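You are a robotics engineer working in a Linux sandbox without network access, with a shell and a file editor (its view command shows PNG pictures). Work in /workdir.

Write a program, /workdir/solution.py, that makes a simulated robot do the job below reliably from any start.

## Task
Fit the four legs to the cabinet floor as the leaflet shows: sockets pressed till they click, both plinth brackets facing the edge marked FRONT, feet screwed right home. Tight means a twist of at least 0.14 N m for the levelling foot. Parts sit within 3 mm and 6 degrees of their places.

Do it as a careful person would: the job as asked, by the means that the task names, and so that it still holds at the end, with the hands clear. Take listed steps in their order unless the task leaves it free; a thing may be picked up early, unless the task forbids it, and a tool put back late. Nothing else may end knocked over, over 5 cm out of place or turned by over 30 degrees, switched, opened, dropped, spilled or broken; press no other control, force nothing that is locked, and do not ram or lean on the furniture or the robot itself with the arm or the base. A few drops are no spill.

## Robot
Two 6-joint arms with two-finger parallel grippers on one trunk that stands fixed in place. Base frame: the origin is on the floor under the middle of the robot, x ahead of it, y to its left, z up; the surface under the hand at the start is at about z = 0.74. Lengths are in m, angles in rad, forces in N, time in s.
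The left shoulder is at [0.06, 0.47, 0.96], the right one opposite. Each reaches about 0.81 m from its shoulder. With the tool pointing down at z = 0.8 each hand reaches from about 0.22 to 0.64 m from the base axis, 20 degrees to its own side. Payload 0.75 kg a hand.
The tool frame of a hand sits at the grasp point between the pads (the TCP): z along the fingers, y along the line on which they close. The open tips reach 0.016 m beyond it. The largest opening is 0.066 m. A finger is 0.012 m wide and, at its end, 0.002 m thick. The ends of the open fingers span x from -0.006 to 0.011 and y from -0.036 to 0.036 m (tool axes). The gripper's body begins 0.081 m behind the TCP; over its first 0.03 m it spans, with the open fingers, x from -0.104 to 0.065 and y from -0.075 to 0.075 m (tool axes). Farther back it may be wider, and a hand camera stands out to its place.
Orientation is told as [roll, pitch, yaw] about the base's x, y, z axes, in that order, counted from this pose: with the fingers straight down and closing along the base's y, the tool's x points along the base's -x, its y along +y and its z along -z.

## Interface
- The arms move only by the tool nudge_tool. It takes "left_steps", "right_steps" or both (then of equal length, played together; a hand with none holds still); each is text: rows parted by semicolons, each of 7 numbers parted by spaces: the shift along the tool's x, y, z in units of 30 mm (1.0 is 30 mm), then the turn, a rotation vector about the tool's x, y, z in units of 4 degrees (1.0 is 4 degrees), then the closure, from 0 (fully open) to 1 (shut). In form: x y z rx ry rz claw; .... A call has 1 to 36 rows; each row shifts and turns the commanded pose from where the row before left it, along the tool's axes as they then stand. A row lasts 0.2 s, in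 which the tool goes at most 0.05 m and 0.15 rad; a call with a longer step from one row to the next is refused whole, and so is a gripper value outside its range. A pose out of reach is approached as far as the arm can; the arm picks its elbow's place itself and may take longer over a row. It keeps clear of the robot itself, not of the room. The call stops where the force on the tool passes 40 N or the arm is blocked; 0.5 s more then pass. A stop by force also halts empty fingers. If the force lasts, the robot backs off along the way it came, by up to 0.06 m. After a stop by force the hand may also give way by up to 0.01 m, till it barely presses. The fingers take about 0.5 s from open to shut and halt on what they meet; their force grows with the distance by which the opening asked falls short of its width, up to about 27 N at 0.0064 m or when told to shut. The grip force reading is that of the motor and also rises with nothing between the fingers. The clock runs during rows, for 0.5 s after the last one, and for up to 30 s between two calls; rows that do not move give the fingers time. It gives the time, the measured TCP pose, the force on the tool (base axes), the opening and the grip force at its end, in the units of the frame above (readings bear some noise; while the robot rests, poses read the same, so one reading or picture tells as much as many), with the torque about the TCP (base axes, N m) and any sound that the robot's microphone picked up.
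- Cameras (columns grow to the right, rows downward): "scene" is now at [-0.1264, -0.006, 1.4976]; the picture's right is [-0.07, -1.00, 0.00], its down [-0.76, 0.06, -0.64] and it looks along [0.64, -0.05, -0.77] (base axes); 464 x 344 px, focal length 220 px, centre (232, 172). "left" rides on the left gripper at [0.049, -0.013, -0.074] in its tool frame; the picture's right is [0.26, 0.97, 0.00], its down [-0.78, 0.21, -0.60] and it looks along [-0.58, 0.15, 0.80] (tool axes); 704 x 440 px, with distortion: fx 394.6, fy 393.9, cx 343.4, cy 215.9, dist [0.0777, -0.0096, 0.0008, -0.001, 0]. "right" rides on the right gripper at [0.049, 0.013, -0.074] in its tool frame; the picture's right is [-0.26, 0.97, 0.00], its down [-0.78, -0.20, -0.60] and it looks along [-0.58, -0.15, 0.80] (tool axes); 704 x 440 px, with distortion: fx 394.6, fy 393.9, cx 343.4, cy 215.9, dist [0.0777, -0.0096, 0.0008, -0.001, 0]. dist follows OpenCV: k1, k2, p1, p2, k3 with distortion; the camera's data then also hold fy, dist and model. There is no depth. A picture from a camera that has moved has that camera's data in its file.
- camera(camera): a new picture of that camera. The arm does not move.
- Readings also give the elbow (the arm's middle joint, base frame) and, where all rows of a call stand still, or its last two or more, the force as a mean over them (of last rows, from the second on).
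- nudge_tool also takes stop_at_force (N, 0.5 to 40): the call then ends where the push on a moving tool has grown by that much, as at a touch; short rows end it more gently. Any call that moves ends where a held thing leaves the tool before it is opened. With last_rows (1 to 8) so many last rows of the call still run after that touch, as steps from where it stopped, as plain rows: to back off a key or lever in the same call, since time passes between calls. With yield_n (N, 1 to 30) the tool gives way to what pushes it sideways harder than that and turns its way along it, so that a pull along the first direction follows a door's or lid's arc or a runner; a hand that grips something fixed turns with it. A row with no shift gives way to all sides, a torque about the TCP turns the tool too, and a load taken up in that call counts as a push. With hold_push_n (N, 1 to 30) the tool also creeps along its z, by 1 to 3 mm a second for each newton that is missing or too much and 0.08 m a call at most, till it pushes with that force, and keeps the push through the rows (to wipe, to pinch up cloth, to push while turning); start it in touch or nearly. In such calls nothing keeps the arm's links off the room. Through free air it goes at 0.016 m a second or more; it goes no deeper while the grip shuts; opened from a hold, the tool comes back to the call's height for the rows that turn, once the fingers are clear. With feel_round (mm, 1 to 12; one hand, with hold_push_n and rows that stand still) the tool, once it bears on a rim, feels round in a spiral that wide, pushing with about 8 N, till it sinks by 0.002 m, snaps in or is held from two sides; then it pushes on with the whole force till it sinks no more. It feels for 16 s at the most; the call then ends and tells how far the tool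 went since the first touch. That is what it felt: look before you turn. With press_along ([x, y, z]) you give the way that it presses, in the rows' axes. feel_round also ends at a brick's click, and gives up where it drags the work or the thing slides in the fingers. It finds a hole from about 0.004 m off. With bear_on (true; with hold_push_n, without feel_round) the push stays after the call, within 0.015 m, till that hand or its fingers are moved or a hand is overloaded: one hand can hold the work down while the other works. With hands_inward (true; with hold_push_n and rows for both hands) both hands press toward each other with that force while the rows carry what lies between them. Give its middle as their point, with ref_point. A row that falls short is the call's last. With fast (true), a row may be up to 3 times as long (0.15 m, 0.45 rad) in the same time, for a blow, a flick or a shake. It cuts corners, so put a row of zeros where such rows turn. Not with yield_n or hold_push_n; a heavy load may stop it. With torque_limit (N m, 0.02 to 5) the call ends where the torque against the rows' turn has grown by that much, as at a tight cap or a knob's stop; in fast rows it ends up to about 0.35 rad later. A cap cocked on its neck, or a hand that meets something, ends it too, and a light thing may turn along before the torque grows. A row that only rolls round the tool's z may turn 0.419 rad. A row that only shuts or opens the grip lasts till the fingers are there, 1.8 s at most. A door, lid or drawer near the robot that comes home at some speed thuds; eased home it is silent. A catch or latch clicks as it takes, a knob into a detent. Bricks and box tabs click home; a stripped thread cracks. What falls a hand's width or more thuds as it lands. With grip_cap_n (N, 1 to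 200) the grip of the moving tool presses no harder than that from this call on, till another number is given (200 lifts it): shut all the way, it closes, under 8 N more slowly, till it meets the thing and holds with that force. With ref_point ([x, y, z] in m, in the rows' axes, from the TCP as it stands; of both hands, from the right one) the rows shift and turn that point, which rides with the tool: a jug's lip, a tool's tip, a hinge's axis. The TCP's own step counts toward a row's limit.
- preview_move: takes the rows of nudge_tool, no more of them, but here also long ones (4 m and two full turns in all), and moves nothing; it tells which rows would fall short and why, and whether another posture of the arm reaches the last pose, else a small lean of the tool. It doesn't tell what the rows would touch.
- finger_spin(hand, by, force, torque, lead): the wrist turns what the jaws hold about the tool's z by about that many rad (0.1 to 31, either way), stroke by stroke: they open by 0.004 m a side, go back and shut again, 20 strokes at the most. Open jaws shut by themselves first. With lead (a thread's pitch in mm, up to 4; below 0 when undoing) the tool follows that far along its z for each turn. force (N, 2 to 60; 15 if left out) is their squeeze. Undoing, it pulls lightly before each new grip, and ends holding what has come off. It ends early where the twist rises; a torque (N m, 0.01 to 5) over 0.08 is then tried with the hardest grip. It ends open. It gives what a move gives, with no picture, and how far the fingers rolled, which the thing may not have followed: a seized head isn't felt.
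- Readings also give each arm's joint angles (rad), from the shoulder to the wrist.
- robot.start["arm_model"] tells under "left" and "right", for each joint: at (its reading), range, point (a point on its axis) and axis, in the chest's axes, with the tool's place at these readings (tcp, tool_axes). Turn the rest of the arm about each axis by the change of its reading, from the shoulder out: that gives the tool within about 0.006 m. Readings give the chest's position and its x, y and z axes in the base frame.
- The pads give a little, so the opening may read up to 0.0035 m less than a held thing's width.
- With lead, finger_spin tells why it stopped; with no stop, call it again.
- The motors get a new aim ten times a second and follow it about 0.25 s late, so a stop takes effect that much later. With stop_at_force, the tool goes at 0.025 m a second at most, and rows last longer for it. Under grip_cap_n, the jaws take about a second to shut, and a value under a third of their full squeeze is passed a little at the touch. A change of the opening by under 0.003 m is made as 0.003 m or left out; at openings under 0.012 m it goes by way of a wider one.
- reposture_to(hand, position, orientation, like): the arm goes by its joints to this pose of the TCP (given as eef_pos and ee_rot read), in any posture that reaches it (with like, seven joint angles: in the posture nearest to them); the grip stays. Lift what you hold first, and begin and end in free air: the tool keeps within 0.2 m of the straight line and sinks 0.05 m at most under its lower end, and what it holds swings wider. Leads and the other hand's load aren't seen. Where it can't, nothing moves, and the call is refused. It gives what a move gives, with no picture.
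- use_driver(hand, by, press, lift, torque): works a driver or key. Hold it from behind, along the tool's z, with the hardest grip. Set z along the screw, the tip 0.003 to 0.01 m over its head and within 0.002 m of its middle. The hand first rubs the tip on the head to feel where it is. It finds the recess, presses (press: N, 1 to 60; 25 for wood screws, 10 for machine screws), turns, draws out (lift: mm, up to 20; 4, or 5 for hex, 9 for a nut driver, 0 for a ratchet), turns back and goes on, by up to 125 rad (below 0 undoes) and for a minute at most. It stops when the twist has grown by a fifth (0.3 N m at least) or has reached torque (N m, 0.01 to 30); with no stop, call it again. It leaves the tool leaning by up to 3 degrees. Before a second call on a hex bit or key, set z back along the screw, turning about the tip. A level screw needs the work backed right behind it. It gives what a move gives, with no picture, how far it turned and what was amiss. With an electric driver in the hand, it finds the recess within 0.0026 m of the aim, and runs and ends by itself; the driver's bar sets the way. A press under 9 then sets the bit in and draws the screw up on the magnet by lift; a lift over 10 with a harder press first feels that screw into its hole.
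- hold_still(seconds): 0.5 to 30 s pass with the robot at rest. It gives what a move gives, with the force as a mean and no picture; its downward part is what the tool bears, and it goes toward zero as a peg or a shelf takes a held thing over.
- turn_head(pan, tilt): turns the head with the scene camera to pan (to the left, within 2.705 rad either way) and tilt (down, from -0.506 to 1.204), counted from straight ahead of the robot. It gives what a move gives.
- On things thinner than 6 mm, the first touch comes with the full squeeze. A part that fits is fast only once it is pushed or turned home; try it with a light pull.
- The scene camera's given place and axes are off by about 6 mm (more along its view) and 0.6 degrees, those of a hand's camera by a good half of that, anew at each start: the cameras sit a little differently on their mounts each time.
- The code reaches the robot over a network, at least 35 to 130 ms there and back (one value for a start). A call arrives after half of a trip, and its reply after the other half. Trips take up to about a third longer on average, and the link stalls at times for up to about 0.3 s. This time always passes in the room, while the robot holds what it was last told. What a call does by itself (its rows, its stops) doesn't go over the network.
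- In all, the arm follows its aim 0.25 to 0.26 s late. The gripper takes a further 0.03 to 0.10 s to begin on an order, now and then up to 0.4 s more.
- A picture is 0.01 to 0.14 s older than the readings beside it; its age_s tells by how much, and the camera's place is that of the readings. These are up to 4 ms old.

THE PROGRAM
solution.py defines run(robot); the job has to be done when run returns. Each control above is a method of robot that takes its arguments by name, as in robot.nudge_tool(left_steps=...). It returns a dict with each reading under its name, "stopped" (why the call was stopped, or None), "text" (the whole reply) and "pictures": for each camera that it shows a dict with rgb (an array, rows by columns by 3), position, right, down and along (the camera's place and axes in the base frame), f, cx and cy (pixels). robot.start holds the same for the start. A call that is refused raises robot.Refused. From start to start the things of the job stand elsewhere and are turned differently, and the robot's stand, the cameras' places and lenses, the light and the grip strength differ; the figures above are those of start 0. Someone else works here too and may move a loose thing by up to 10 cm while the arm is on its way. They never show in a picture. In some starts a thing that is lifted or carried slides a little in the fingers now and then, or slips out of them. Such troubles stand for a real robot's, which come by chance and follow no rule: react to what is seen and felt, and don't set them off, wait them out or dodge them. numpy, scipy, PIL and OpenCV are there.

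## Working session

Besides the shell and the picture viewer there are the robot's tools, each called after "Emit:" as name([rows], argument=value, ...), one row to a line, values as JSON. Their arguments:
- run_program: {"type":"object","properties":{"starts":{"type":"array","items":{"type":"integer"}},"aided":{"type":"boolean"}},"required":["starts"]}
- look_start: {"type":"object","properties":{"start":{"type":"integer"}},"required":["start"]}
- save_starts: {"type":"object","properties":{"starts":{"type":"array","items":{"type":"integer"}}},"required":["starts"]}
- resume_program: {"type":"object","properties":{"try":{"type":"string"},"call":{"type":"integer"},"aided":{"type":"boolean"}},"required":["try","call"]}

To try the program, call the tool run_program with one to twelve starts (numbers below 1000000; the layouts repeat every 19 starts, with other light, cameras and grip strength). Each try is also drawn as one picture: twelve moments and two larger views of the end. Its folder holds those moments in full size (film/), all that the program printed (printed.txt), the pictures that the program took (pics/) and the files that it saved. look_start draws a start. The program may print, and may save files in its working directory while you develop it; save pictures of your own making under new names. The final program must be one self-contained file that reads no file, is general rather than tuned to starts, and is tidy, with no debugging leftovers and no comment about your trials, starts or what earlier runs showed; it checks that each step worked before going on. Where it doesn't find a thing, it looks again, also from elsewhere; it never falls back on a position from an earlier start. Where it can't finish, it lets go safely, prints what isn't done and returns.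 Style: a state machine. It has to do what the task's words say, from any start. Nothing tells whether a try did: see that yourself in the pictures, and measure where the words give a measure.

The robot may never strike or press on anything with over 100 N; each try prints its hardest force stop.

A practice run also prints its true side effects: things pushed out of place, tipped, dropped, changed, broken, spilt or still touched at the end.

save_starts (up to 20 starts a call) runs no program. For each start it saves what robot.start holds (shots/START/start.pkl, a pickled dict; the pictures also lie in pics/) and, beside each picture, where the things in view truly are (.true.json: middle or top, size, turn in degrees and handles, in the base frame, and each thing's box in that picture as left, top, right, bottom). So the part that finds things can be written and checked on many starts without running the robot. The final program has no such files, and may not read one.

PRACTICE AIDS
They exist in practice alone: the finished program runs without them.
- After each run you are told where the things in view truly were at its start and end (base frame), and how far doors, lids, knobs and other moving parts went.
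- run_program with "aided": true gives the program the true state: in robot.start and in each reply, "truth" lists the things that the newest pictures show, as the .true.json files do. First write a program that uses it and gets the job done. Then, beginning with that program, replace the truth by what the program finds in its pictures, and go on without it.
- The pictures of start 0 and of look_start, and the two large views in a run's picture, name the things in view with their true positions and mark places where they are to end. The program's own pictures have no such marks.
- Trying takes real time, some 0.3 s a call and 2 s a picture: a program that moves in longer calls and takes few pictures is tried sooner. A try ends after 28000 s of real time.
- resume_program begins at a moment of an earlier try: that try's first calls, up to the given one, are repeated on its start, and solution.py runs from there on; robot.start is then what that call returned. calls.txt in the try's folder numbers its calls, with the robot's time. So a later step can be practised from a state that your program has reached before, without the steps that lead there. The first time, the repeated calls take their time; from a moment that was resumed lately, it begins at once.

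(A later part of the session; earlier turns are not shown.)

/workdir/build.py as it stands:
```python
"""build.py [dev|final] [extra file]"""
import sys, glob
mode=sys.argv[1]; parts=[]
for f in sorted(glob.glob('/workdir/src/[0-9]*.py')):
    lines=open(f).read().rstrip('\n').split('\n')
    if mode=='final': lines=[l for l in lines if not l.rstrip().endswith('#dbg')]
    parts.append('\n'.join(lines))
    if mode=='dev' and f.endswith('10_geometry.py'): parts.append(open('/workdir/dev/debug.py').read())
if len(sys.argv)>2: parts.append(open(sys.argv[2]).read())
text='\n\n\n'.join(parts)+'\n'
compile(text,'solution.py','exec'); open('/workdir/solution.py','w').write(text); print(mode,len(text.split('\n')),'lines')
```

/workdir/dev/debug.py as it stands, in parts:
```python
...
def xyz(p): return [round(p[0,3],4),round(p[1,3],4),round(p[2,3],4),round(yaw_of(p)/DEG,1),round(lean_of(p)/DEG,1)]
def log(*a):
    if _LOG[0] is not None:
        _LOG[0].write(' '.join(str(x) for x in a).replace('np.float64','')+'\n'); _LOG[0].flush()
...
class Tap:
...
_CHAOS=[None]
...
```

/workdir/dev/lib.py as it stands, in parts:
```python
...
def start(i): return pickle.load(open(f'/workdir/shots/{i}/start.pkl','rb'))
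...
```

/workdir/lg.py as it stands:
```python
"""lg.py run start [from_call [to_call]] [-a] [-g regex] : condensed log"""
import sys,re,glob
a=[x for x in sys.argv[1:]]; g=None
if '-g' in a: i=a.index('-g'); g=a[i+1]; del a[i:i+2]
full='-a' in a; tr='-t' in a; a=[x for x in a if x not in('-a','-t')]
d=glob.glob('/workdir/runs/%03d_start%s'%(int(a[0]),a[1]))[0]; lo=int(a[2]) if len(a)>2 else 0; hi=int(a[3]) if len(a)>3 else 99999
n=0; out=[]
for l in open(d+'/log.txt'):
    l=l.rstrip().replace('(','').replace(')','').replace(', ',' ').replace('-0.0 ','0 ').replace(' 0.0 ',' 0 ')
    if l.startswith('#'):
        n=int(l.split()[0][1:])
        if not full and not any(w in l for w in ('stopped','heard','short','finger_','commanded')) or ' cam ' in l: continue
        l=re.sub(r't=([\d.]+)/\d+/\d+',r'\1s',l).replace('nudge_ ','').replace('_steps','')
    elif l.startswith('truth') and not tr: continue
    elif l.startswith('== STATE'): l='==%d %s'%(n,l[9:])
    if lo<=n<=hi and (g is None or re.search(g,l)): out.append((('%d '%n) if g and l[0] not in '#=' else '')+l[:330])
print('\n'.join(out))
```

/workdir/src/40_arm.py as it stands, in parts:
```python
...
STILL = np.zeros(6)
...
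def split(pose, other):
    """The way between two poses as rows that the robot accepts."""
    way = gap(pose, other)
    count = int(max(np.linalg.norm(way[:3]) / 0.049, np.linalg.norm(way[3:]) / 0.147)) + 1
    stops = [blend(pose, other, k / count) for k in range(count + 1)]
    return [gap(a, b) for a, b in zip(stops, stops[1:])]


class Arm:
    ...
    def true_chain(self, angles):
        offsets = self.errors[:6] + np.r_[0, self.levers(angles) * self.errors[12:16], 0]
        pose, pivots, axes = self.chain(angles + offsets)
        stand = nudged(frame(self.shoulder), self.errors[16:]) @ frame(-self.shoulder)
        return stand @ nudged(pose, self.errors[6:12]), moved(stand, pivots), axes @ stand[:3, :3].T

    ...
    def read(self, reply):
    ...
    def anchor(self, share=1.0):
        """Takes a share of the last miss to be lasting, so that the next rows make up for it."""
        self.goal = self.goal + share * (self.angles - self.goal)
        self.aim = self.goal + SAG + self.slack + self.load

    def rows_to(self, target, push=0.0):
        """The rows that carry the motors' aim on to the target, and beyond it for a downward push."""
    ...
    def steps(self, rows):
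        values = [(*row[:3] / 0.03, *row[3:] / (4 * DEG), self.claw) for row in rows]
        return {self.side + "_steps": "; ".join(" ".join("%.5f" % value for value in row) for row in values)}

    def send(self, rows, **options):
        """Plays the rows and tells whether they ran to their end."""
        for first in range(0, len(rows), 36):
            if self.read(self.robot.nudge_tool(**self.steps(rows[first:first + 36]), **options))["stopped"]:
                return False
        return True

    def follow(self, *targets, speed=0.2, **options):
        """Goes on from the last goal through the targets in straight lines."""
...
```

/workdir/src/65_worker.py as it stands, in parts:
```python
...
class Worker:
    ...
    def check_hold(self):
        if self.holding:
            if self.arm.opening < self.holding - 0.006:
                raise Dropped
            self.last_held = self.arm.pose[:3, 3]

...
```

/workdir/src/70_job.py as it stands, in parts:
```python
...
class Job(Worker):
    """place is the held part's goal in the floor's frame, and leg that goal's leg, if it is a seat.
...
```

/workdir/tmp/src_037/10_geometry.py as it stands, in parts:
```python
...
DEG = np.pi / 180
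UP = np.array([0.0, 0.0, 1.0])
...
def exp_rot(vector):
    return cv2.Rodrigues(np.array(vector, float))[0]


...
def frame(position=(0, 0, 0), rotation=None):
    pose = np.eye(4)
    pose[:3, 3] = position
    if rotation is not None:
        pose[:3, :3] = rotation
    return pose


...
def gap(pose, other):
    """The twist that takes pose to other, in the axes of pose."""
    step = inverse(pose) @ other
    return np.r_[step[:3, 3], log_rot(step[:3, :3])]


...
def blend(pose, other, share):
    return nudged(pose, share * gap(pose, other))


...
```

```bash
cd /workdir && cat src/30_vision.py; ls runs/038_start27 | grep job | tr '\n' ' '; ls runs/038_start27 | grep -v -e '^v' -e '^k'; head -20 runs/038_start27/calls.txt
```

```text
# ----------------------------------------------------------------------------
# Fitting the models to pictures
# ----------------------------------------------------------------------------

class Picture:
    """One camera picture. pose is where the camera is believed to be; screens are
    the shapes that stand in its view, as (shape, pose in the camera's frame, margin)."""

    def __init__(self, data):
        self.rgb = np.asarray(data["rgb"], np.float32)
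        self.size = np.array(self.rgb.shape[1::-1])
        self.focal = np.array([data["f"], data.get("fy", data["f"])], float)
        self.centre = np.array([data["cx"], data["cy"]], float)
        self.dist = np.array(data.get("dist", np.zeros(5)), float)
        self.pose = frame(data["position"], nearest_rotation(np.array([data["right"], data["down"], data["along"]]).T))
        self.screens = []
        self.channels = {}

    def showing(self, rgb):
        """A picture of the same camera with other contents."""
        other = copy.copy(self)
        other.rgb, other.screens, other.channels = rgb, [], {}
        return other

    def pixels(self, points):
        """Pixels of points given in the camera's frame."""
        xy = np.clip(points[..., :2] / np.maximum(points[..., 2:], 1e-4), -1.5, 1.5)
        x, y = xy[..., 0], xy[..., 1]
        k1, k2, p1, p2, k3 = self.dist
        r2 = x * x + y * y
        gain = 1 + r2 * (k1 + r2 * (k2 + r2 * k3))
        return np.stack([x * gain + 2 * p1 * x * y + p2 * (r2 + 2 * x * x),
                         y * gain + p1 * (r2 + 2 * y * y) + 2 * p2 * x * y], -1) * self.focal + self.centre

    def project(self, points):
        return self.pixels(moved(inverse(self.pose), points))

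    def on_plane(self, pixels, z):
        """Where the sight lines of the pixels meet the level z."""
        matrix = np.array([[self.focal[0], 0, self.centre[0]], [0, self.focal[1], self.centre[1]], [0, 0, 1]])
        flat = cv2.undistortPoints(np.array(pixels, float).reshape(-1, 1, 2), matrix, self.dist)[:, 0]
        rays = np.c_[flat, np.ones(len(flat))] @ self.pose[:3, :3].T
        return self.pose[:3, 3] + rays * ((z - self.pose[2, 3]) / np.minimum(rays[:, 2], -1e-3))[:, None]

    def inside(self, pixels, border=3):
        return np.all((pixels >= border) & (pixels < self.size - border), -1)

    def channel(self, colour):
        """The picture in values in which things of that colour are low."""
        if colour not in self.channels:
            rgb = cv2.GaussianBlur(self.rgb, (0, 0), 0.8)
            r, g, b = rgb.transpose(2, 0, 1)
            if colour == "black":
                layers = [np.log(rgb.mean(2) + 25)]
            elif colour == "white":
                layers = [-np.log(np.minimum(r, b) + 60)]
            elif colour == "orange":
                layers = [2.0 * np.log((g + 20) / (r + 20)), 0.4 * np.log(r + 25)]
            else:
                layers = [1.5 * np.log((r + 25) / (b + 25)), np.log(g + 25)]
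            self.channels[colour] = [layer.astype(np.float32) for layer in layers]
        return self.channels[colour]

    def edge_maps(self, colour):
        """Half-size maps of how near an edge of each direction is: sixteen directions in
        which the colour begins, then eight for edges of either sign."""
        if (colour, "edges") not in self.channels:
            small = [cv2.resize(layer, None, fx=0.5, fy=0.5, interpolation=cv2.INTER_AREA) for layer in self.channel(colour)]
            slopes = np.array([[cv2.Sobel(layer, -1, dx, 1 - dx) / 8 for dx in (1, 0)] for layer in small])
            total = np.sum(slopes ** 2, (0, 1)) + 1e-9
            maps = np.empty((24,) + total.shape, np.float32)
            for k in range(8):
                across = np.float32(np.cos(k * np.pi / 8)) * slopes[:, 0] + np.float32(np.sin(k * np.pi / 8)) * slopes[:, 1]
                power = np.sum(across ** 2, 0)
                strength = np.maximum(np.sqrt(power) * (power / total) ** 4 - 0.008, 0)
                strength /= strength + 0.04
                for index, part in ((k, across[0] < 0), (k + 8, across[0] >= 0)):
                    widened = cv2.dilate(strength * part, np.ones((3, 3), np.uint8))
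                    maps[index] = 0.7 * cv2.GaussianBlur(widened, (0, 0), 1.0) + 0.3 * strength * part
                maps[k + 16] = np.maximum(maps[k], maps[k + 8])
            self.channels[colour, "edges"] = maps
        return self.channels[colour, "edges"]

    def hidden(self, points):
        """Whether points in the camera's frame lie behind one of the screens."""
        hit = np.zeros(len(points), bool)
        for shape, pose, margin in self.screens:
            back = inverse(pose)
            hit |= shape.blocks(back[:3, 3], moved(back, points), margin=margin)
        return hit

    def covered(self):
        """A half-size mask of what the screens hide."""
        grid = np.stack(np.meshgrid(np.arange(4, self.size[0], 8), np.arange(4, self.size[1], 8)), -1)
        rays = np.c_[(grid.reshape(-1, 2) - self.centre) / self.focal, np.ones(grid.size // 2)]
        mask = self.hidden(0.15 * rays).reshape(grid.shape[:2]).astype(np.uint8)
        return cv2.dilate(cv2.resize(mask, tuple(self.size // 2), interpolation=cv2.INTER_NEAREST), np.ones((7, 7))) > 0

    def shows(self, colour):
        """A half-size mask of where there may be something of that colour."""
        free = ~self.covered()

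        def low(name, by):
            layer = cv2.resize(self.channel(name)[0], tuple(self.size // 2), interpolation=cv2.INTER_AREA)
            return free & (layer < np.percentile(layer[free], 60) - by)

        if colour == "blue":
            r, _, b = cv2.resize(self.rgb, tuple(self.size // 2), interpolation=cv2.INTER_AREA).transpose(2, 0, 1)
            return cv2.dilate(np.uint8(b > 1.25 * r + 10), np.ones((3, 3))) > 0
        if colour == "grey":
            mask, share = ~low("black", 0.75) & (low("grey", 0.25) | low("black", 0.15)), 0.5
        else:
            mask, share = (low("black", 0.4), 0.5) if colour == "black" else (low("orange", 0.25), 0.15)
        return cv2.GaussianBlur(np.float32(mask), (0, 0), 5) > share

    def spots(self, mask, z, step, within=2.0):
        """The points of a level grid over the table that show within a half-size mask."""
        grid = np.mgrid[0.18:0.92:step, -0.66:0.66:step].reshape(2, -1).T
        points = moved(inverse(self.pose), np.c_[grid, np.full(len(grid), z)])
        pixels = self.pixels(points)
        index = np.flatnonzero(self.inside(pixels) & (points[:, 2] > 0.05) & (np.linalg.norm(points, axis=1) < within))
        x, y = (pixels[index] / 2).astype(int).T
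        return grid[index[mask[y, x]]]


class Outline:
    """The visible edge samples of a shape at a pose in the camera's frame. A whole
    outline keeps those that lie outside the picture or behind its screens."""

    def __init__(self, picture, shape, pose, whole=False):
        eye = inverse(pose)[:3, 3]
        points, tangents, sides = shape.samples(eye)
        placed = moved(pose, points)
        index = np.flatnonzero((placed[:, 2] > 0.01) & (whole | picture.inside(picture.pixels(placed))))
        index = index[~shape.blocks(eye, points[index], margin=-0.0002)]
        index = index if whole else index[~picture.hidden(placed[index])]
        points, tangents, sides = points[index], tangents[index], sides[index].astype(float)
        sight = points - eye
        left = unit(np.cross(tangents, sight)) * np.linalg.norm(sight, axis=1, keepdims=True) * 2 / picture.focal[0]
        covered = [shape.blocks(eye, points + way * left, length=9.0).astype(float) for way in (1, -1)]
        self.sides = np.where(sides != 0, sides, covered[0] - covered[1])
        self.index, self.points, self.tangents = index, points, tangents
        self.pixels = picture.pixels(moved(pose, points))
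        self.along = unit(picture.pixels(moved(pose, points + 1e-4 * tangents)) - self.pixels)
        self.normals = np.c_[self.along[:, 1], -self.along[:, 0]]


def edge_strength(picture, colour, outline, reach):
    """How much of an edge there is at each whole step across each sample, from -reach to reach."""
    steps = np.arange(-reach - 2, reach + 3, dtype=np.float32)
    grid = (outline.pixels[:, None, None] + outline.normals[:, None, None] * steps[:, None]
            + outline.along[:, None, None] * np.array([-1.5, 0, 1.5])[:, None, None]).astype(np.float32)
    grid = grid.reshape(-1, len(steps), 2)
    slopes = []
    for layer in picture.channel(colour):
        profile = cv2.remap(layer, grid, None, cv2.INTER_LINEAR, borderMode=cv2.BORDER_REPLICATE)
        profile = profile.reshape(-1, 3, len(steps)).mean(1)
        slopes.append((profile[:, 2:] - profile[:, :-2]) / 2)
    strength = np.sqrt(sum(slope ** 2 for slope in slopes))
    if colour != "grey":
        strength[slopes[0] * outline.sides[:, None] > 0] = 0
    return strength


def find_edges(picture, colour, outline, reach):
    """For each sample the offset to the likeliest edge across it, and that edge's weight."""
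    strength = edge_strength(picture, colour, outline, reach)
    before, here, after = strength[:, :-2], strength[:, 1:-1], strength[:, 2:]
    steps = np.arange(-reach, reach + 1)
    merit = np.where((here >= before) & (here > after), here / (here + 0.04), 0) * np.exp(-0.5 * (steps / (0.8 * reach)) ** 2)
    pick = (np.arange(len(here)), merit.argmax(1))
    bend = np.minimum(before[pick] - 2 * here[pick] + after[pick], -1e-9)
    offsets = steps[pick[1]] + np.clip(0.5 * (before[pick] - after[pick]) / bend, -0.5, 0.5)
    return offsets, np.where(merit[pick] > 0, np.clip((here[pick] - 0.012) / 0.03, 0, 1), 0)


class Fit:
    """A fitted pose in the camera's frame. match is the share of the sure edges that were
    found, support their number, and information what the picture alone tells of the pose."""

    def __init__(self, pose, match=0.0, support=0.0, information=np.zeros((6, 6))):
        self.pose, self.match, self.support, self.information = pose, match, support, information


def pose_slopes(picture, pose, points, normals):
    """Pixels of the points, and how they move across their edges with a twist of the pose."""
    pixels = picture.pixels(moved(pose, points))
    step = 1e-5
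    rate = np.stack([np.sum((picture.pixels(moved(pose, points + step * axis)) - pixels) * normals, 1)
                     for axis in np.eye(3)], 1) / step
    return pixels, np.c_[rate, np.cross(points, rate)]


def refine(picture, shape, pose, doubt, prior=None, reaches=(6, 4, 3, 2)):
    """Pulls a pose in the camera's frame onto the picture's edges. It is held to the prior
    pose as far as doubt, the covariance of its twist, demands."""
    prior = pose if prior is None else prior
    stiffness = np.linalg.inv(doubt)
    for reach in reaches:
        outline = Outline(picture, shape, pose)
        if len(outline.points) < 8:
            return Fit(pose)
        offsets, weights = find_edges(picture, shape.colour, outline, reach)
        targets = outline.pixels + outline.normals * offsets[:, None]
        for width in (0.7 * reach, 0.45 * reach, 0.3 * reach):
            pixels, slopes = pose_slopes(picture, pose, outline.points, outline.normals)
            misses = np.sum((targets - pixels) * outline.normals, 1)
            trust = weights / (1 + (misses / max(width, 0.8)) ** 2) ** 2 / max(width, 0.8) ** 2
            information = slopes.T @ (slopes * trust[:, None])
            pull = slopes.T @ (trust * misses) - stiffness @ gap(prior, pose)
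            pose = nudged(pose, np.linalg.solve(information + stiffness, pull))
    hits = weights * np.exp(-0.5 * (misses / 1.2) ** 2)
    sure = outline.sides != 0
    return Fit(pose, hits[sure].sum() / max(sure.sum(), 1), hits.sum(), information)


def merits(picture, colour, outline, poses, covered=None):
    """How well the outline lies on the picture's edges at each of many poses in the camera's frame."""
    keep = slice(None, None, 1 + len(outline.points) // 110)
    sides = outline.sides[keep] * (colour != "grey")
    turns = poses[:, :3, :3].transpose(0, 2, 1).astype(np.float32)
    points = outline.points[keep].astype(np.float32) @ turns + poses[:, None, :3, 3].astype(np.float32)
    tangents = outline.tangents[keep].astype(np.float32) @ turns
    along = tangents[..., :2] - points[..., :2] * (tangents[..., 2:] / points[..., 2:])
    direction = np.rint(np.arctan2(-along[..., 0], along[..., 1]) * (8 / np.pi)).astype(int)
    layer = np.where(sides == 0, 16 + direction % 8, (direction + 8 * (sides < 0)) % 16)
    pixels = picture.pixels(points)
    x, y = np.clip(np.rint(pixels / 2 - 0.25).astype(int), 0, picture.size // 2 - 1).transpose(2, 0, 1)
    seen = picture.inside(pixels) if covered is None else picture.inside(pixels) & ~covered[y, x]
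    return np.where(seen, picture.edge_maps(colour)[layer, y, x], 0.15).mean(1)


def twisted(pose, twists):
    """The poses that many twists lead to."""
    steps = np.tile(np.eye(4), (len(twists), 1, 1))
    steps[:, :3, :3] = Rotation.from_rotvec(twists[:, 3:]).as_matrix()
    steps[:, :3, 3] = twists[:, :3]
    return pose @ steps


def locate(picture, shape, pose, doubt, count=2000, tries=3):
    """Searches round a pose in the camera's frame, as far as the doubt in it suggests,
    and refines the likeliest finds."""
    outline = Outline(picture, shape, pose)
    if len(outline.points) < 8:
        return Fit(pose)
    random, root = np.random.default_rng(0), np.linalg.cholesky(doubt)

    def rate(draws):
        return merits(picture, shape.colour, outline, twisted(pose, draws @ root.T)) * (1 - 0.006 * np.sum(draws ** 2, 1))

    draws = random.normal(size=(count, 6))
    draws = draws[np.argsort(-rate(draws))[:12]]
    for width in (0.3, 0.15, 0.07):
        near = draws[:, None] + random.normal(size=(12, 40, 6)) * width * (np.arange(40) > 0)[:, None]
        rating = rate(near.reshape(-1, 6)).reshape(12, 40)
        draws = near[np.arange(12), rating.argmax(1)]
    starts = [pose] + list(twisted(pose, draws[np.argsort(-rating.max(1))[:tries]] @ root.T))
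    return max((refine(picture, shape, start, doubt, pose) for start in starts), key=lambda fit: fit.support * (1 + fit.match))


def detect(picture, shape, rest, spots, yaws, most, spacing=0.025):
    """The likeliest poses of a shape that lies in its resting pose at one of the spots, turned by one of the yaws."""
    view, covered = inverse(picture.pose), picture.covered()
    tiles = np.floor(spots / (4 * spacing))
    ratings, poses = [np.zeros(0)], [np.zeros((0, 4, 4))]
    for tile in np.unique(tiles, axis=0):
        here = spots[np.all(tiles == tile, 1)]
        for k, yaw in enumerate(yaws):
            middle = upright(*here.mean(0), 0, yaw) @ rest
            if k % 3 == 0:
                outline = Outline(picture, shape, view @ middle, whole=True)
            poses.append(np.tile(middle, (len(here), 1, 1)))
            poses[-1][:, :2, 3] += here - here.mean(0)
            ratings.append(merits(picture, shape.colour, outline, view @ poses[-1], covered))
    ratings, poses, finds = np.concatenate(ratings), np.concatenate(poses), []
    while len(finds) < most and ratings.max(initial=0) > 0.25:
        finds.append(poses[ratings.argmax()])
        ratings[np.linalg.norm(poses[:, :2, 3] - finds[-1][:2, 3], axis=1) < spacing] = 0
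    return finds
k042_job.pkl k068_job.pkl k085_job.pkl k113_job.pkl k134_job.pkl k162_job.pkl k180_job.pkl k206_job.pkl k233_job.pkl k260_job.pkl k291_job.pkl k309_job.pkl k347_job.pkl k374_job.pkl k399_job.pkl k416_job.pkl k442_job.pkl k518_job.pkl k535_job.pkl k612_job.pkl k632_job.pkl k711_job.pkl k786_job.pkl calls.txt
film
film.png
log.txt
pics
printed.txt
raw.pkl
solution.py
1 2.2 s nudge_tool
2 4.3 s nudge_tool
3 4.4 s camera
4 7.5 s nudge_tool
5 7.6 s camera
6 7.9 s camera
7 9.8 s nudge_tool
8 9.9 s camera
9 11.9 s nudge_tool
10 12.0 s camera
11 14.2 s nudge_tool
12 14.3 s camera
13 17.8 s nudge_tool
14 17.9 s camera
15 21.7 s nudge_tool
16 23.5 s nudge_tool
17 23.6 s camera
18 23.9 s camera
19 25.7 s nudge_tool
20 25.9 s camera
```

```bash
cd /workdir && cat > tmp/chaos.py <<'EOF'
# practice only: lets parts fall on the way, to exercise the recovery
def install_drops(seed, plan, tilt=0.0, rows=(5, 10)):
    rnd = np.random.default_rng(seed); count = {}
    def hook(job, arm, path):
        name = job.part.kind.name
        if len(path) < 4: return path
        count[name] = count.get(name, 0) + 1
        if (name, count[name]) not in plan: return path
        arm.anchor()
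        pose, out, poses = arm.true_chain(arm.goal)[0], [], []
        stop = int(rnd.integers(*rows))
        for target in path:
            way = gap(pose, target)
            n = int(max(np.linalg.norm(way[:3]) / 0.04, np.linalg.norm(way[3:]) / 0.13)) + 1
            poses += [blend(pose, target, (k + 1) / n) for k in range(n)]
            pose = target
        stop = min(stop, len(poses))
        while stop > 2 and poses[stop - 1][0, 3] < job.bench.edge + 0.05: stop -= 1
        if tilt:
            a = rnd.uniform(0, 2 * np.pi); p = poses[stop - 1]
            arm.follow(*poses[:stop])
            arm.follow(frame(p[:3, 3] + 0.012 * UP, exp_rot(tilt * DEG * np.array([np.cos(a), np.sin(a), 0])) @ p[:3, :3]))
            arm.claw = 0.0; arm.send([STILL] * 3)
        else:
            out = [r for p in poses[:stop] for r in arm.rows_to(p)]
            text = arm.steps(out)[arm.side + "_steps"].split("; ")
            text = text[:-2] + [t.rsplit(" ", 1)[0] + " 0.0" for t in text[-2:]]
            arm.read(arm.robot.nudge_tool(**{arm.side + "_steps": "; ".join(text)}))
        log("CHAOS dropped", name, stop, xyz(arm.pose))
        arm.claw = 1.0; arm.send([STILL] * 2)
        job.check_hold()
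        return path
    _CHAOS[0] = hook

def run(robot):
    robot = Tap(robot)
    seed = int(abs(robot.start["left_eef_pos"][0] * 1e4 + robot.start["right_eef_pos"][1] * 1e7))
    r = np.random.default_rng(seed)
    plan = {("socket", int(r.integers(1, 4))), ("socket", int(r.integers(5, 8))), ("tube", int(r.integers(1, 4))), ("tube", int(r.integers(5, 8))),
            ("bracket", int(r.integers(1, 4))), ("foot", int(r.integers(1, 4))), ("foot", int(r.integers(5, 8)))}
    log("plan", sorted(plan))
    install_drops(seed, plan)
    Job(robot).run()
EOF
python3 build.py dev tmp/chaos.py; python3 lg.py 38 53 -g '^==' | head -60 | tr '\n' ';' | cut -c1-1500
```

```text
dev 2238 lines
==0 survey None None None;==27 take_stock None None None;==42 search None None None;==42 choose None None None;==42 pick socket left None;==50 carry socket left None;==53 insert socket left -1 1;==67 inspect socket left -1 1;==69 choose socket left -1 1;==69 pick socket left -1 1;==78 carry socket left -1 1;==81 set_down socket left None;==87 choose socket left None;==87 pick socket right None;==97 carry socket right None;==100 insert socket right -1 -1;==114 inspect socket right -1 -1;==116 choose socket right -1 -1;==116 slide_floor None right -1 -1;==139 choose None right -1 -1;==139 pick socket left -1 -1;==149 carry socket left -1 -1;==152 insert socket left 1 1;==163 inspect socket left 1 1;==165 choose socket left 1 1;==165 pick socket left 1 1;==173 carry socket left 1 1;==176 set_down socket left None;==182 choose socket left None;==182 pick socket right None;==191 carry socket right None;==194 insert socket right 1 -1;==215 inspect socket right 1 -1;==217 choose socket right 1 -1;==217 pick tube right 1 -1;==225 carry tube right 1 -1;==228 insert tube right -1 -1;==242 inspect tube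 right -1 -1;==244 choose tube right -1 -1;==244 pick tube right -1 -1;==253 carry tube right -1 -1;==256 insert tube right 1 -1;==268 inspect tube right 1 -1;==270 choose tube right 1 -1;==270 pick tube right 1 -1;==278 carry tube right 1 -1;==281 set_down tube right None;==287 choose tube right None;==287 pick tube left None;==300 carry tube left None;==303 insert tube left -1 1;==315 in
```

Emit:
run_program(starts=[39,40,41,42], aided=true)

```text
start 39: the program ran to its end; ended at 236 s after 140 calls; force stops 0; side effects: none; picture: runs/039_start39/film.png
truly, at the start (base frame, m): cabinet floor middle [0.549, 0.004, 0.749], turned -100.0 degrees; leg tube middle [0.469, -0.301, 0.788], turned -86.0 degrees; leg tube middle [0.543, -0.296, 0.788], turned -86.0 degrees; leg tube middle [0.618, -0.291, 0.788], turned -86.0 degrees; leg tube middle [0.693, -0.286, 0.788], turned -86.0 degrees; plinth bracket middle [0.669, 0.277, 0.748], turned -74.0 degrees; plinth bracket middle [0.694, 0.387, 0.748], turned -105.0 degrees; leg socket middle [0.454, 0.256, 0.76], turned -88.0 degrees; levelling foot middle [0.474, -0.385, 0.767], turned -86.0 degrees; leg socket middle [0.403, 0.38, 0.76], turned -98.0 degrees; levelling foot middle [0.549, -0.38, 0.767], turned -86.0 degrees; leg socket middle [0.567, 0.277, 0.76], turned -96.0 degrees; levelling foot middle [0.624, -0.375, 0.767], turned -86.0 degrees; leg socket middle [0.549, 0.399, 0.76], turned -107.0 degrees; levelling foot middle [0.699, -0.37, 0.767], turned -86.0 degrees; leg rack middle [0.584, -0.336, 0.754], turned -86.0 degrees
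truly, at the end (base frame, m): cabinet floor middle [0.549, 0.004, 0.749], turned -100.0 degrees; leg tube middle [0.469, -0.301, 0.788], turned -86.0 degrees; leg tube middle [0.543, -0.296, 0.788], turned -86.0 degrees; leg tube middle [0.618, -0.291, 0.788], turned -86.0 degrees; leg tube middle [0.693, -0.286, 0.788], turned -86.0 degrees; plinth bracket middle [0.669, 0.277, 0.748], turned -74.0 degrees; plinth bracket middle [0.694, 0.387, 0.748], turned -105.0 degrees; leg socket middle [0.487, 0.151, 0.767], turned -100.0 degrees; levelling foot middle [0.474, -0.385, 0.767], turned -86.0 degrees; leg socket middle [0.403, 0.38, 0.76], turned -98.0 degrees; levelling foot middle [0.549, -0.38, 0.767], turned -86.0 degrees; leg socket middle [0.528, 0.151, 0.79], turned -118.0 degrees; levelling foot middle [0.624, -0.375, 0.767], turned -86.0 degrees; leg socket middle [0.442, -0.116, 0.768], turned -100.0 degrees; levelling foot middle [0.699, -0.37, 0.767], turned -86.0 degrees; leg rack middle [0.584, -0.336, 0.754], turned -86.0 degrees
Setback: a socket slipped out
Setback: a socket is not where it was
Setback: a socket slipped out
Setback: the floor did not come along
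Setback: the floor did not come along
Setback: the floor did not come along
Setback: the floor did not come along
Setback: the floor did not come along
Setback: the floor did not come along
Setback: the floor did not come along
Setback: the floor did not come along
Setback: the floor did not come along
Setback: the floor did not come along
Setback: the floor did not come along
Setback: the floor did not come along
Setback: the floor did not come along
Setback: the floor did not come along
Setback: the floor did not come along
Setback: the floor did not come along
Setback: the floor did not come along
Setback: the floor did not come along
Setback: the floor did not come along
Setback: the floor did not come along
Setback: the floor did not come along
Setback: the floor did not come along
Setback: the floor did not come along
Setback: the floor did not come along
Setback: the floor did not come along
Setback: the floor did not come along
Setback: the floor did not come along
Setback: the floor did not come along
Setback: the floor did not come along
Setback: the floor did not come along
Setback: the floor did not come along
Setback: the floor did not come along
Setback: the floor did not come along
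Setback: the floor did not come along
Setback: the floor did not come along
Setback: the floor did not come along
Setback: the floor did not come along
Setback: the floor did not come along
Stopping: too many setbacks
Not done: socket of the back left leg, socket of the back right leg, tube of the front left leg, tube of the front right leg, tube of the back left leg, tube of the back right leg, bracket of the front left leg, bracket of the front right leg, foot of the front left leg, foot of the front right leg, foot of the back left leg, foot of the back right leg

start 40: the program ran to its end; ended at 427 s after 263 calls; force stops 0; side effects: none; picture: runs/039_start40/film.png
truly, at the start (base frame, m): cabinet floor middle [0.566, -0.025, 0.749], turned -93.0 degrees; leg tube middle [0.451, -0.276, 0.788], turned -102.0 degrees; leg tube middle [0.524, -0.292, 0.788], turned -102.0 degrees; leg tube middle [0.597, -0.307, 0.788], turned -102.0 degrees; leg tube middle [0.671, -0.323, 0.788], turned -102.0 degrees; plinth bracket middle [0.692, 0.235, 0.748], turned -66.0 degrees; plinth bracket middle [0.693, 0.36, 0.748], turned -122.0 degrees; leg socket middle [0.441, 0.245, 0.76], turned -86.0 degrees; levelling foot middle [0.433, -0.358, 0.767], turned -102.0 degrees; leg socket middle [0.443, 0.395, 0.76], turned -82.0 degrees; levelling foot middle [0.506, -0.374, 0.767], turned -102.0 degrees; leg socket middle [0.557, 0.279, 0.76], turned -84.0 degrees; levelling foot middle [0.58, -0.39, 0.767], turned -102.0 degrees; leg socket middle [0.541, 0.4, 0.76], turned -87.0 degrees; levelling foot middle [0.653, -0.405, 0.767], turned -102.0 degrees; leg rack middle [0.552, -0.341, 0.754], turned -102.0 degrees
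truly, at the end (base frame, m): cabinet floor middle [0.421, -0.013, 0.749], turned -89.0 degrees; leg tube middle [0.449, -0.297, 0.788], turned -98.0 degrees; leg tube middle [0.523, -0.307, 0.788], turned -98.0 degrees; leg tube middle [0.597, -0.317, 0.788], turned -98.0 degrees; leg tube middle [0.672, -0.327, 0.788], turned -98.0 degrees; plinth bracket middle [0.692, 0.235, 0.748], turned -66.0 degrees; plinth bracket middle [0.693, 0.36, 0.748], turned -122.0 degrees; leg socket middle [0.334, 0.121, 0.768], turned -89.0 degrees; levelling foot middle [0.437, -0.38, 0.767], turned -98.0 degrees; leg socket middle [0.504, 0.124, 0.768], turned -89.0 degrees; levelling foot middle [0.512, -0.39, 0.767], turned -98.0 degrees; leg socket middle [0.487, -0.237, 0.767], turned -98.0 degrees; levelling foot middle [0.586, -0.401, 0.767], turned -98.0 degrees; leg socket middle [0.339, -0.149, 0.768], turned -89.0 degrees; levelling foot middle [0.66, -0.411, 0.767], turned -98.0 degrees; leg rack middle [0.555, -0.354, 0.754], turned -98.0 degrees
Setback: a socket slipped out
Setback: a socket is not where it was
Setback: a socket needs another grip
Setback: a socket slipped out
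Setback: a socket needs another grip
Setback: a socket did not enter its seat
Stopping: no way to take a socket
Not done: socket of the back right leg, tube of the front left leg, tube of the front right leg, tube of the back left leg, tube of the back right leg, bracket of the front left leg, bracket of the front right leg, foot of the front left leg, foot of the front right leg, foot of the back left leg, foot of the back right leg

start 41: the program ran to its end; ended at 850 s after 390 calls; force stops 0; side effects: none; picture: runs/039_start41/film.png
truly, at the start (base frame, m): cabinet floor middle [0.55, -0.008, 0.749], turned -75.0 degrees; leg tube middle [0.453, -0.284, 0.788], turned -91.0 degrees; leg tube middle [0.528, -0.285, 0.788], turned -91.0 degrees; leg tube middle [0.603, -0.287, 0.788], turned -91.0 degrees; leg tube middle [0.678, -0.288, 0.788], turned -91.0 degrees; plinth bracket middle [0.687, 0.281, 0.748], turned -58.0 degrees; plinth bracket middle [0.7, 0.374, 0.748], turned -141.0 degrees; leg socket middle [0.426, 0.277, 0.76], turned -84.0 degrees; levelling foot middle [0.452, -0.368, 0.767], turned -91.0 degrees; leg socket middle [0.448, 0.412, 0.76], turned -95.0 degrees; levelling foot middle [0.527, -0.369, 0.767], turned -91.0 degrees; leg socket middle [0.576, 0.258, 0.76], turned -96.0 degrees; levelling foot middle [0.602, -0.371, 0.767], turned -91.0 degrees; leg socket middle [0.572, 0.359, 0.76], turned -86.0 degrees; levelling foot middle [0.677, -0.372, 0.767], turned -91.0 degrees
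truly, at the end (base frame, m): cabinet floor middle [0.549, -0.009, 0.749], turned -75.0 degrees; leg tube middle [0.453, -0.284, 0.788], turned -91.0 degrees; leg tube middle [0.528, -0.285, 0.788], turned -91.0 degrees; leg tube middle [0.603, -0.287, 0.788], turned -91.0 degrees; leg tube middle [0.678, -0.288, 0.788], turned -91.0 degrees; plinth bracket middle [0.687, 0.281, 0.748], turned -58.0 degrees; plinth bracket middle [0.7, 0.374, 0.748], turned -141.0 degrees; leg socket middle [0.432, 0.1, 0.768], turned -75.0 degrees; levelling foot middle [0.452, -0.368, 0.767], turned -91.0 degrees; leg socket middle [0.448, 0.412, 0.76], turned -95.0 degrees; levelling foot middle [0.527, -0.369, 0.767], turned -91.0 degrees; leg socket middle [0.502, -0.161, 0.768], turned 105.0 degrees; levelling foot middle [0.602, -0.371, 0.767], turned -91.0 degrees; leg socket middle [0.423, 0.02, 0.778], turned -112.0 degrees; levelling foot middle [0.677, -0.372, 0.767], turned -91.0 degrees; leg rack middle [0.565, -0.328, 0.754], turned -91.0 degrees
Setback: a socket slipped out
Setback: a socket slipped out
Setback: a socket is not where it was
Setback: a socket is not where it was
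Setback: a socket is not where it was
Setback: a socket is not where it was
Setback: a socket is not where it was
Setback: a socket is not where it was
Setback: a socket is not where it was
Setback: a socket needs another grip
Setback: the floor is not where it was
Setback: the floor is not where it was
Setback: the floor is not where it was
Setback: the floor did not come along
Setback: the floor is not where it was
Setback: the floor is not where it was
Setback: the floor is not where it was
Setback: the floor did not come along
Setback: the floor is not where it was
Setback: the floor is not where it was
Setback: the floor is not where it was
Setback: the floor did not come along
Setback: the floor is not where it was
Setback: the floor is not where it was
Setback: the floor is not where it was
Setback: the floor did not come along
Setback: the floor is not where it was
Setback: the floor is not where it was
Setback: the floor is not where it was
Setback: the floor did not come along
Setback: the floor is not where it was
Setback: the floor is not where it was
Setback: the floor is not where it was
Setback: the floor did not come along
Setback: the floor is not where it was
Setback: the floor is not where it was
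Setback: the floor is not where it was
Setback: the floor did not come along
Setback: the floor is not where it was
Setback: the floor is not where it was
Setback: the floor is not where it was
Stopping: too many setbacks
Not done: socket of the back left leg, socket of the back right leg, tube of the front left leg, tube of the front right leg, tube of the back left leg, tube of the back right leg, bracket of the front left leg, bracket of the front right leg, foot of the front left leg, foot of the front right leg, foot of the back left leg, foot of the back right leg

start 42: the program ran to its end; ended at 1757 s after 969 calls; force stops 0; side effects: none; picture: runs/039_start42/film.png
truly, at the start (base frame, m): cabinet floor middle [0.565, 0.008, 0.749], turned -100.0 degrees; leg tube middle [0.397, -0.27, 0.788], turned -88.0 degrees; leg tube middle [0.472, -0.268, 0.788], turned -88.0 degrees; leg tube middle [0.547, -0.265, 0.788], turned -88.0 degrees; leg tube middle [0.622, -0.262, 0.788], turned -88.0 degrees; plinth bracket middle [0.682, 0.271, 0.748], turned -79.0 degrees; plinth bracket middle [0.702, 0.367, 0.748], turned -123.0 degrees; leg socket middle [0.451, 0.26, 0.76], turned -87.0 degrees; levelling foot middle [0.4, -0.354, 0.767], turned -88.0 degrees; leg socket middle [0.419, 0.387, 0.76], turned -113.0 degrees; levelling foot middle [0.475, -0.352, 0.767], turned -88.0 degrees; leg socket middle [0.582, 0.28, 0.76], turned -90.0 degrees; levelling foot middle [0.55, -0.349, 0.767], turned -88.0 degrees; leg socket middle [0.569, 0.399, 0.76], turned -106.0 degrees; levelling foot middle [0.625, -0.346, 0.767], turned -88.0 degrees; leg rack middle [0.511, -0.308, 0.754], turned -88.0 degrees
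truly, at the end (base frame, m): cabinet floor middle [0.555, 0.007, 0.749], turned -100.0 degrees; leg tube middle [0.448, -0.111, 0.806], turned -101.0 degrees; leg tube middle [0.615, -0.14, 0.806], turned -100.0 degrees; leg tube middle [0.494, 0.155, 0.807], turned -100.0 degrees; leg tube middle [0.661, 0.126, 0.807], turned -9.0 degrees; plinth bracket middle [0.44, -0.11, 0.806], turned 80.0 degrees; plinth bracket middle [0.486, 0.156, 0.806], turned -99.0 degrees; leg socket middle [0.661, 0.126, 0.768], turned -100.0 degrees; levelling foot middle [0.615, -0.14, 0.842], turned -100.0 degrees; leg socket middle [0.448, -0.111, 0.767], turned -100.0 degrees; levelling foot middle [0.494, 0.155, 0.842], turned -80.0 degrees; leg socket middle [0.616, -0.14, 0.767], turned -100.0 degrees; levelling foot middle [0.661, 0.126, 0.842], turned 6.0 degrees; leg socket middle [0.494, 0.155, 0.768], turned 80.0 degrees; levelling foot middle [0.448, -0.111, 0.842], turned -71.0 degrees; leg rack middle [0.51, -0.308, 0.754], turned -88.0 degrees
Setback: a socket slipped out
Setback: the fingers did not get hold of a socket
Setback: a socket slipped out
Setback: a socket is not where it was
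Setback: a socket needs another grip
Setback: a socket is not where it was
Setback: a tube slipped out
Setback: a tube slipped out
Setback: a bracket slipped out
Setback: a bracket cannot be put anywhere as it is held
Setback: a foot slipped out
Setback: a foot slipped out
All four legs are fitted.
```

```bash
cd /workdir && python3 lg.py 39 39 85 140 -t | grep -v line_up | cut -c1-260 | head -70
```

```text
CHAOS dropped socket 9 [0.4605 0.0764 0.8477 -41.1 164.9]
==86 recover socket left None
truth ['socket' 0.487 0.151 0.767 -10.0 0 'socket' 0.403 0.38 0.76 -8.0 0 'socket' 0.53 0.155 0.79 -33.0 22 'socket' 0.549 0.399 0.76 -17.0 0]
SETBACK a socket slipped out
==87 search socket left None
truth ['socket' 0.487 0.151 0.767 -10.0 0 'socket' 0.403 0.38 0.76 -8.0 0 'socket' 0.53 0.155 0.79 -33.0 22 'socket' 0.549 0.399 0.76 -17.0 0]
leaning socket 0.43 0.43 63 [0.3084 0.2373 0.7524 89.2 1.2]
leaning socket 0.52 0.52 58 [0.3102 0.2658 0.7473 89.1 2.0]
leaning socket 0.28 0.68 162 [0.541 0.1526 0.7694 53.7 21.6]
leaning socket 0.54 0.55 136 [0.33 0.203 0.7779 -85.7 107.5]
leaning socket 0.58 0.59 130 [0.3304 0.2323 0.7769 -90.3 107.4]
leaning socket 0.58 0.62 96 [0.3306 0.2601 0.7764 -86.6 107.8]
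leaning socket 0.55 0.56 121 [0.3299 0.163 0.7774 -96.1 107.5]
leaning socket 0.51 0.51 117 [0.3285 0.126 0.7808 -90.6 107.6]
leaning socket 0.5 0.21 79 [0.3296 0.0992 0.7737 -90.9 105.6]
leaning socket 0.55 0.55 52 [0.5241 0.1584 0.7863 97.7 109.6]
leaning socket 0.35 0.41 78 [0.549 0.1433 0.7836 -82.6 108.3]
leaning socket 0.45 0.47 57 [0.4212 0.1438 0.7884 78.5 103.7]
leaning socket 0.62 0.6 39 [0.2904 0.2329 0.7746 67.0 129.6]
leaning socket 0.41 0.66 91 [0.4125 0.0523 0.7633 167.1 121.9]
leaning socket 0.4 0.43 35 [0.2949 0.1016 0.7742 0.8 127.4]
leaning socket 0.52 0.7 152 [0.458 0.1333 0.7972 157.3 124.6]
leaning socket 0.34 0.5 90 [0.5458 0.1335 0.7906 128.9 128.5]
leaning socket 0.3 0.43 55 [0.4355 0.1362 0.7968 -20.0 134.2]
leaning socket 0.29 0.57 137 [0.5547 0.1496 0.7935 142.9 133.5]
leaning socket 0.55 0.64 41 [0.2953 0.244 0.7661 67.4 171.1]
leaning socket 0.53 0.55 30 [0.3035 0.2315 0.7712 -108.5 175.5]
leaning socket 0.57 0.45 16 [0.3064 0.2874 0.7672 -61.9 175.4]
leaning socket 0.42 0.42 26 [0.304 0.1591 0.7693 -14.4 178.0]
leaning socket 0.62 0.64 27 [0.3028 -0.0826 0.7685 61.6 173.6]
leaning socket 0.38 0.38 23 [0.3039 0.111 0.7692 43.7 179.2]
leaning socket 0.32 0.56 70 [0.5252 0.1477 0.797 106.1 170.9]
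leaning socket 0.33 0.33 43 [0.545 0.1456 0.7857 -124.6 177.2]
leaning socket 0.28 0.43 71 [0.4494 0.1469 0.7684 79.0 14.8]
leaning socket 0.38 0.39 60 [0.4614 0.175 0.7605 -107.7 115.0]
leaning socket 0.36 0.31 62 [0.4506 0.132 0.7644 -103.0 108.3]
leaning socket 0.57 0.6 90 [0.531 0.3885 0.7684 -111.4 109.7]
leaning socket 0.47 0.56 65 [0.4733 0.15 0.7876 -92.4 110.6]
leaning socket 0.56 0.56 61 [0.5075 0.1655 0.7875 113.8 110.1]
leaning socket 0.3 0.79 137 [0.6785 0.3767 0.7773 144.5 133.4]
stock socket False 0.79 137 [0.6785 0.3767 0.7773 144.5 133.4]
leaning socket 0.43 0.55 115 [0.6513 0.2684 0.7756 -148.9 133.0]
leaning socket 0.47 0.6 54 [0.5151 0.1703 0.788 -27.3 119.9]
leaning socket 0.27 0.57 42 [0.4461 0.1674 0.7922 -73.9 120.7]
leaning socket 0.44 0.74 97 [0.5446 0.1352 0.7943 152.2 128.7]
stock socket False 0.74 97 [0.5446 0.1352 0.7943 152.2 128.7]
leaning socket 0.53 0.67 56 [0.5446 0.1541 0.7848 75.8 171.2]
leaning socket 0.39 0.57 46 [0.4446 0.1496 0.7866 -147.8 164.8]
leaning socket 0.6 0.62 53 [0.5233 0.1681 0.7846 84.2 167.2]
==91 choose socket left None
truth ['socket' 0.487 0.151 0.767 -10.0 0 'socket' 0.403 0.38 0.76 -8.0 0 'socket' 0.53 0.155 0.79 -33.0 22 'socket' 0.549 0.399 0.76 -17.0 0]
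chosen socket left 30.9 [0.5446 0.1352 0.7943 152.2 128.7] tilt 114 tool 15
==91 pick socket left None
truth ['socket' 0.487 0.151 0.767 -10.0 0 'socket' 0.403 0.38 0.76 -8.0 0 'socket' 0.53 0.155 0.79 -33.0 22 'socket' 0.549 0.399 0.76 -17.0 0]
leaning socket 0.32 0.48 57 [0.5453 0.1369 0.7965 147.8 145.6]
confirm socket 0.32 44 [-1.5 -10.9 1.8 -2.0 0 -1.6]
SETBACK a socket is not where it was
==93 search socket left None
truth ['socket' 0.487 0.151 0.767 -10.0 0 'socket' 0.403 0.38 0.76 -8.0 0 'socket' 0.53 0.155 0.79 -33.0 22 'socket' 0.549 0.399 0.76 -17.0 0]
==93 choose socket left None
truth ['socket' 0.487 0.151 0.767 -10.0 0 'socket' 0.403 0.38 0.76 -8.0 0 'socket' 0.53 0.155 0.79 -33.0 22 'socket' 0.549 0.399 0.76 -17.0 0]
chosen socket left 9.6 [0.5551 0.3939 0.7506 163.3 0.0] tilt 15 tool 15
==93 pick socket left None
truth ['socket' 0.487 0.151 0.767 -10.0 0 'socket' 0.403 0.38 0.76 -8.0 0 'socket' 0.53 0.155 0.79 -33.0 22 'socket' 0.549 0.399 0.76 -17.0 0]
confirm socket 0.94 179 [1.0 0.5 0 0.0 0 -0.1]
close_on [-0.9 -0.8 -0.3 0.1 -0.3 -0.1] 0.0402
held socket 0.87 138 [-0.4 -0.2 -0.4 -0.2 0.2 -0.2] 0.0389
==101 carry socket left None
truth ['socket' 0.487 0.151 0.767 -10.0 0 'socket' 0.403 0.38 0.76 -8.0 0 'socket' 0.53 0.155 0.79 -33.0 22 'socket' 0.55 0.398 0.774 -17.0 0]
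place 9.1 None [-0.1 -0.035 0.011 135.0 0.0] tool 15
```

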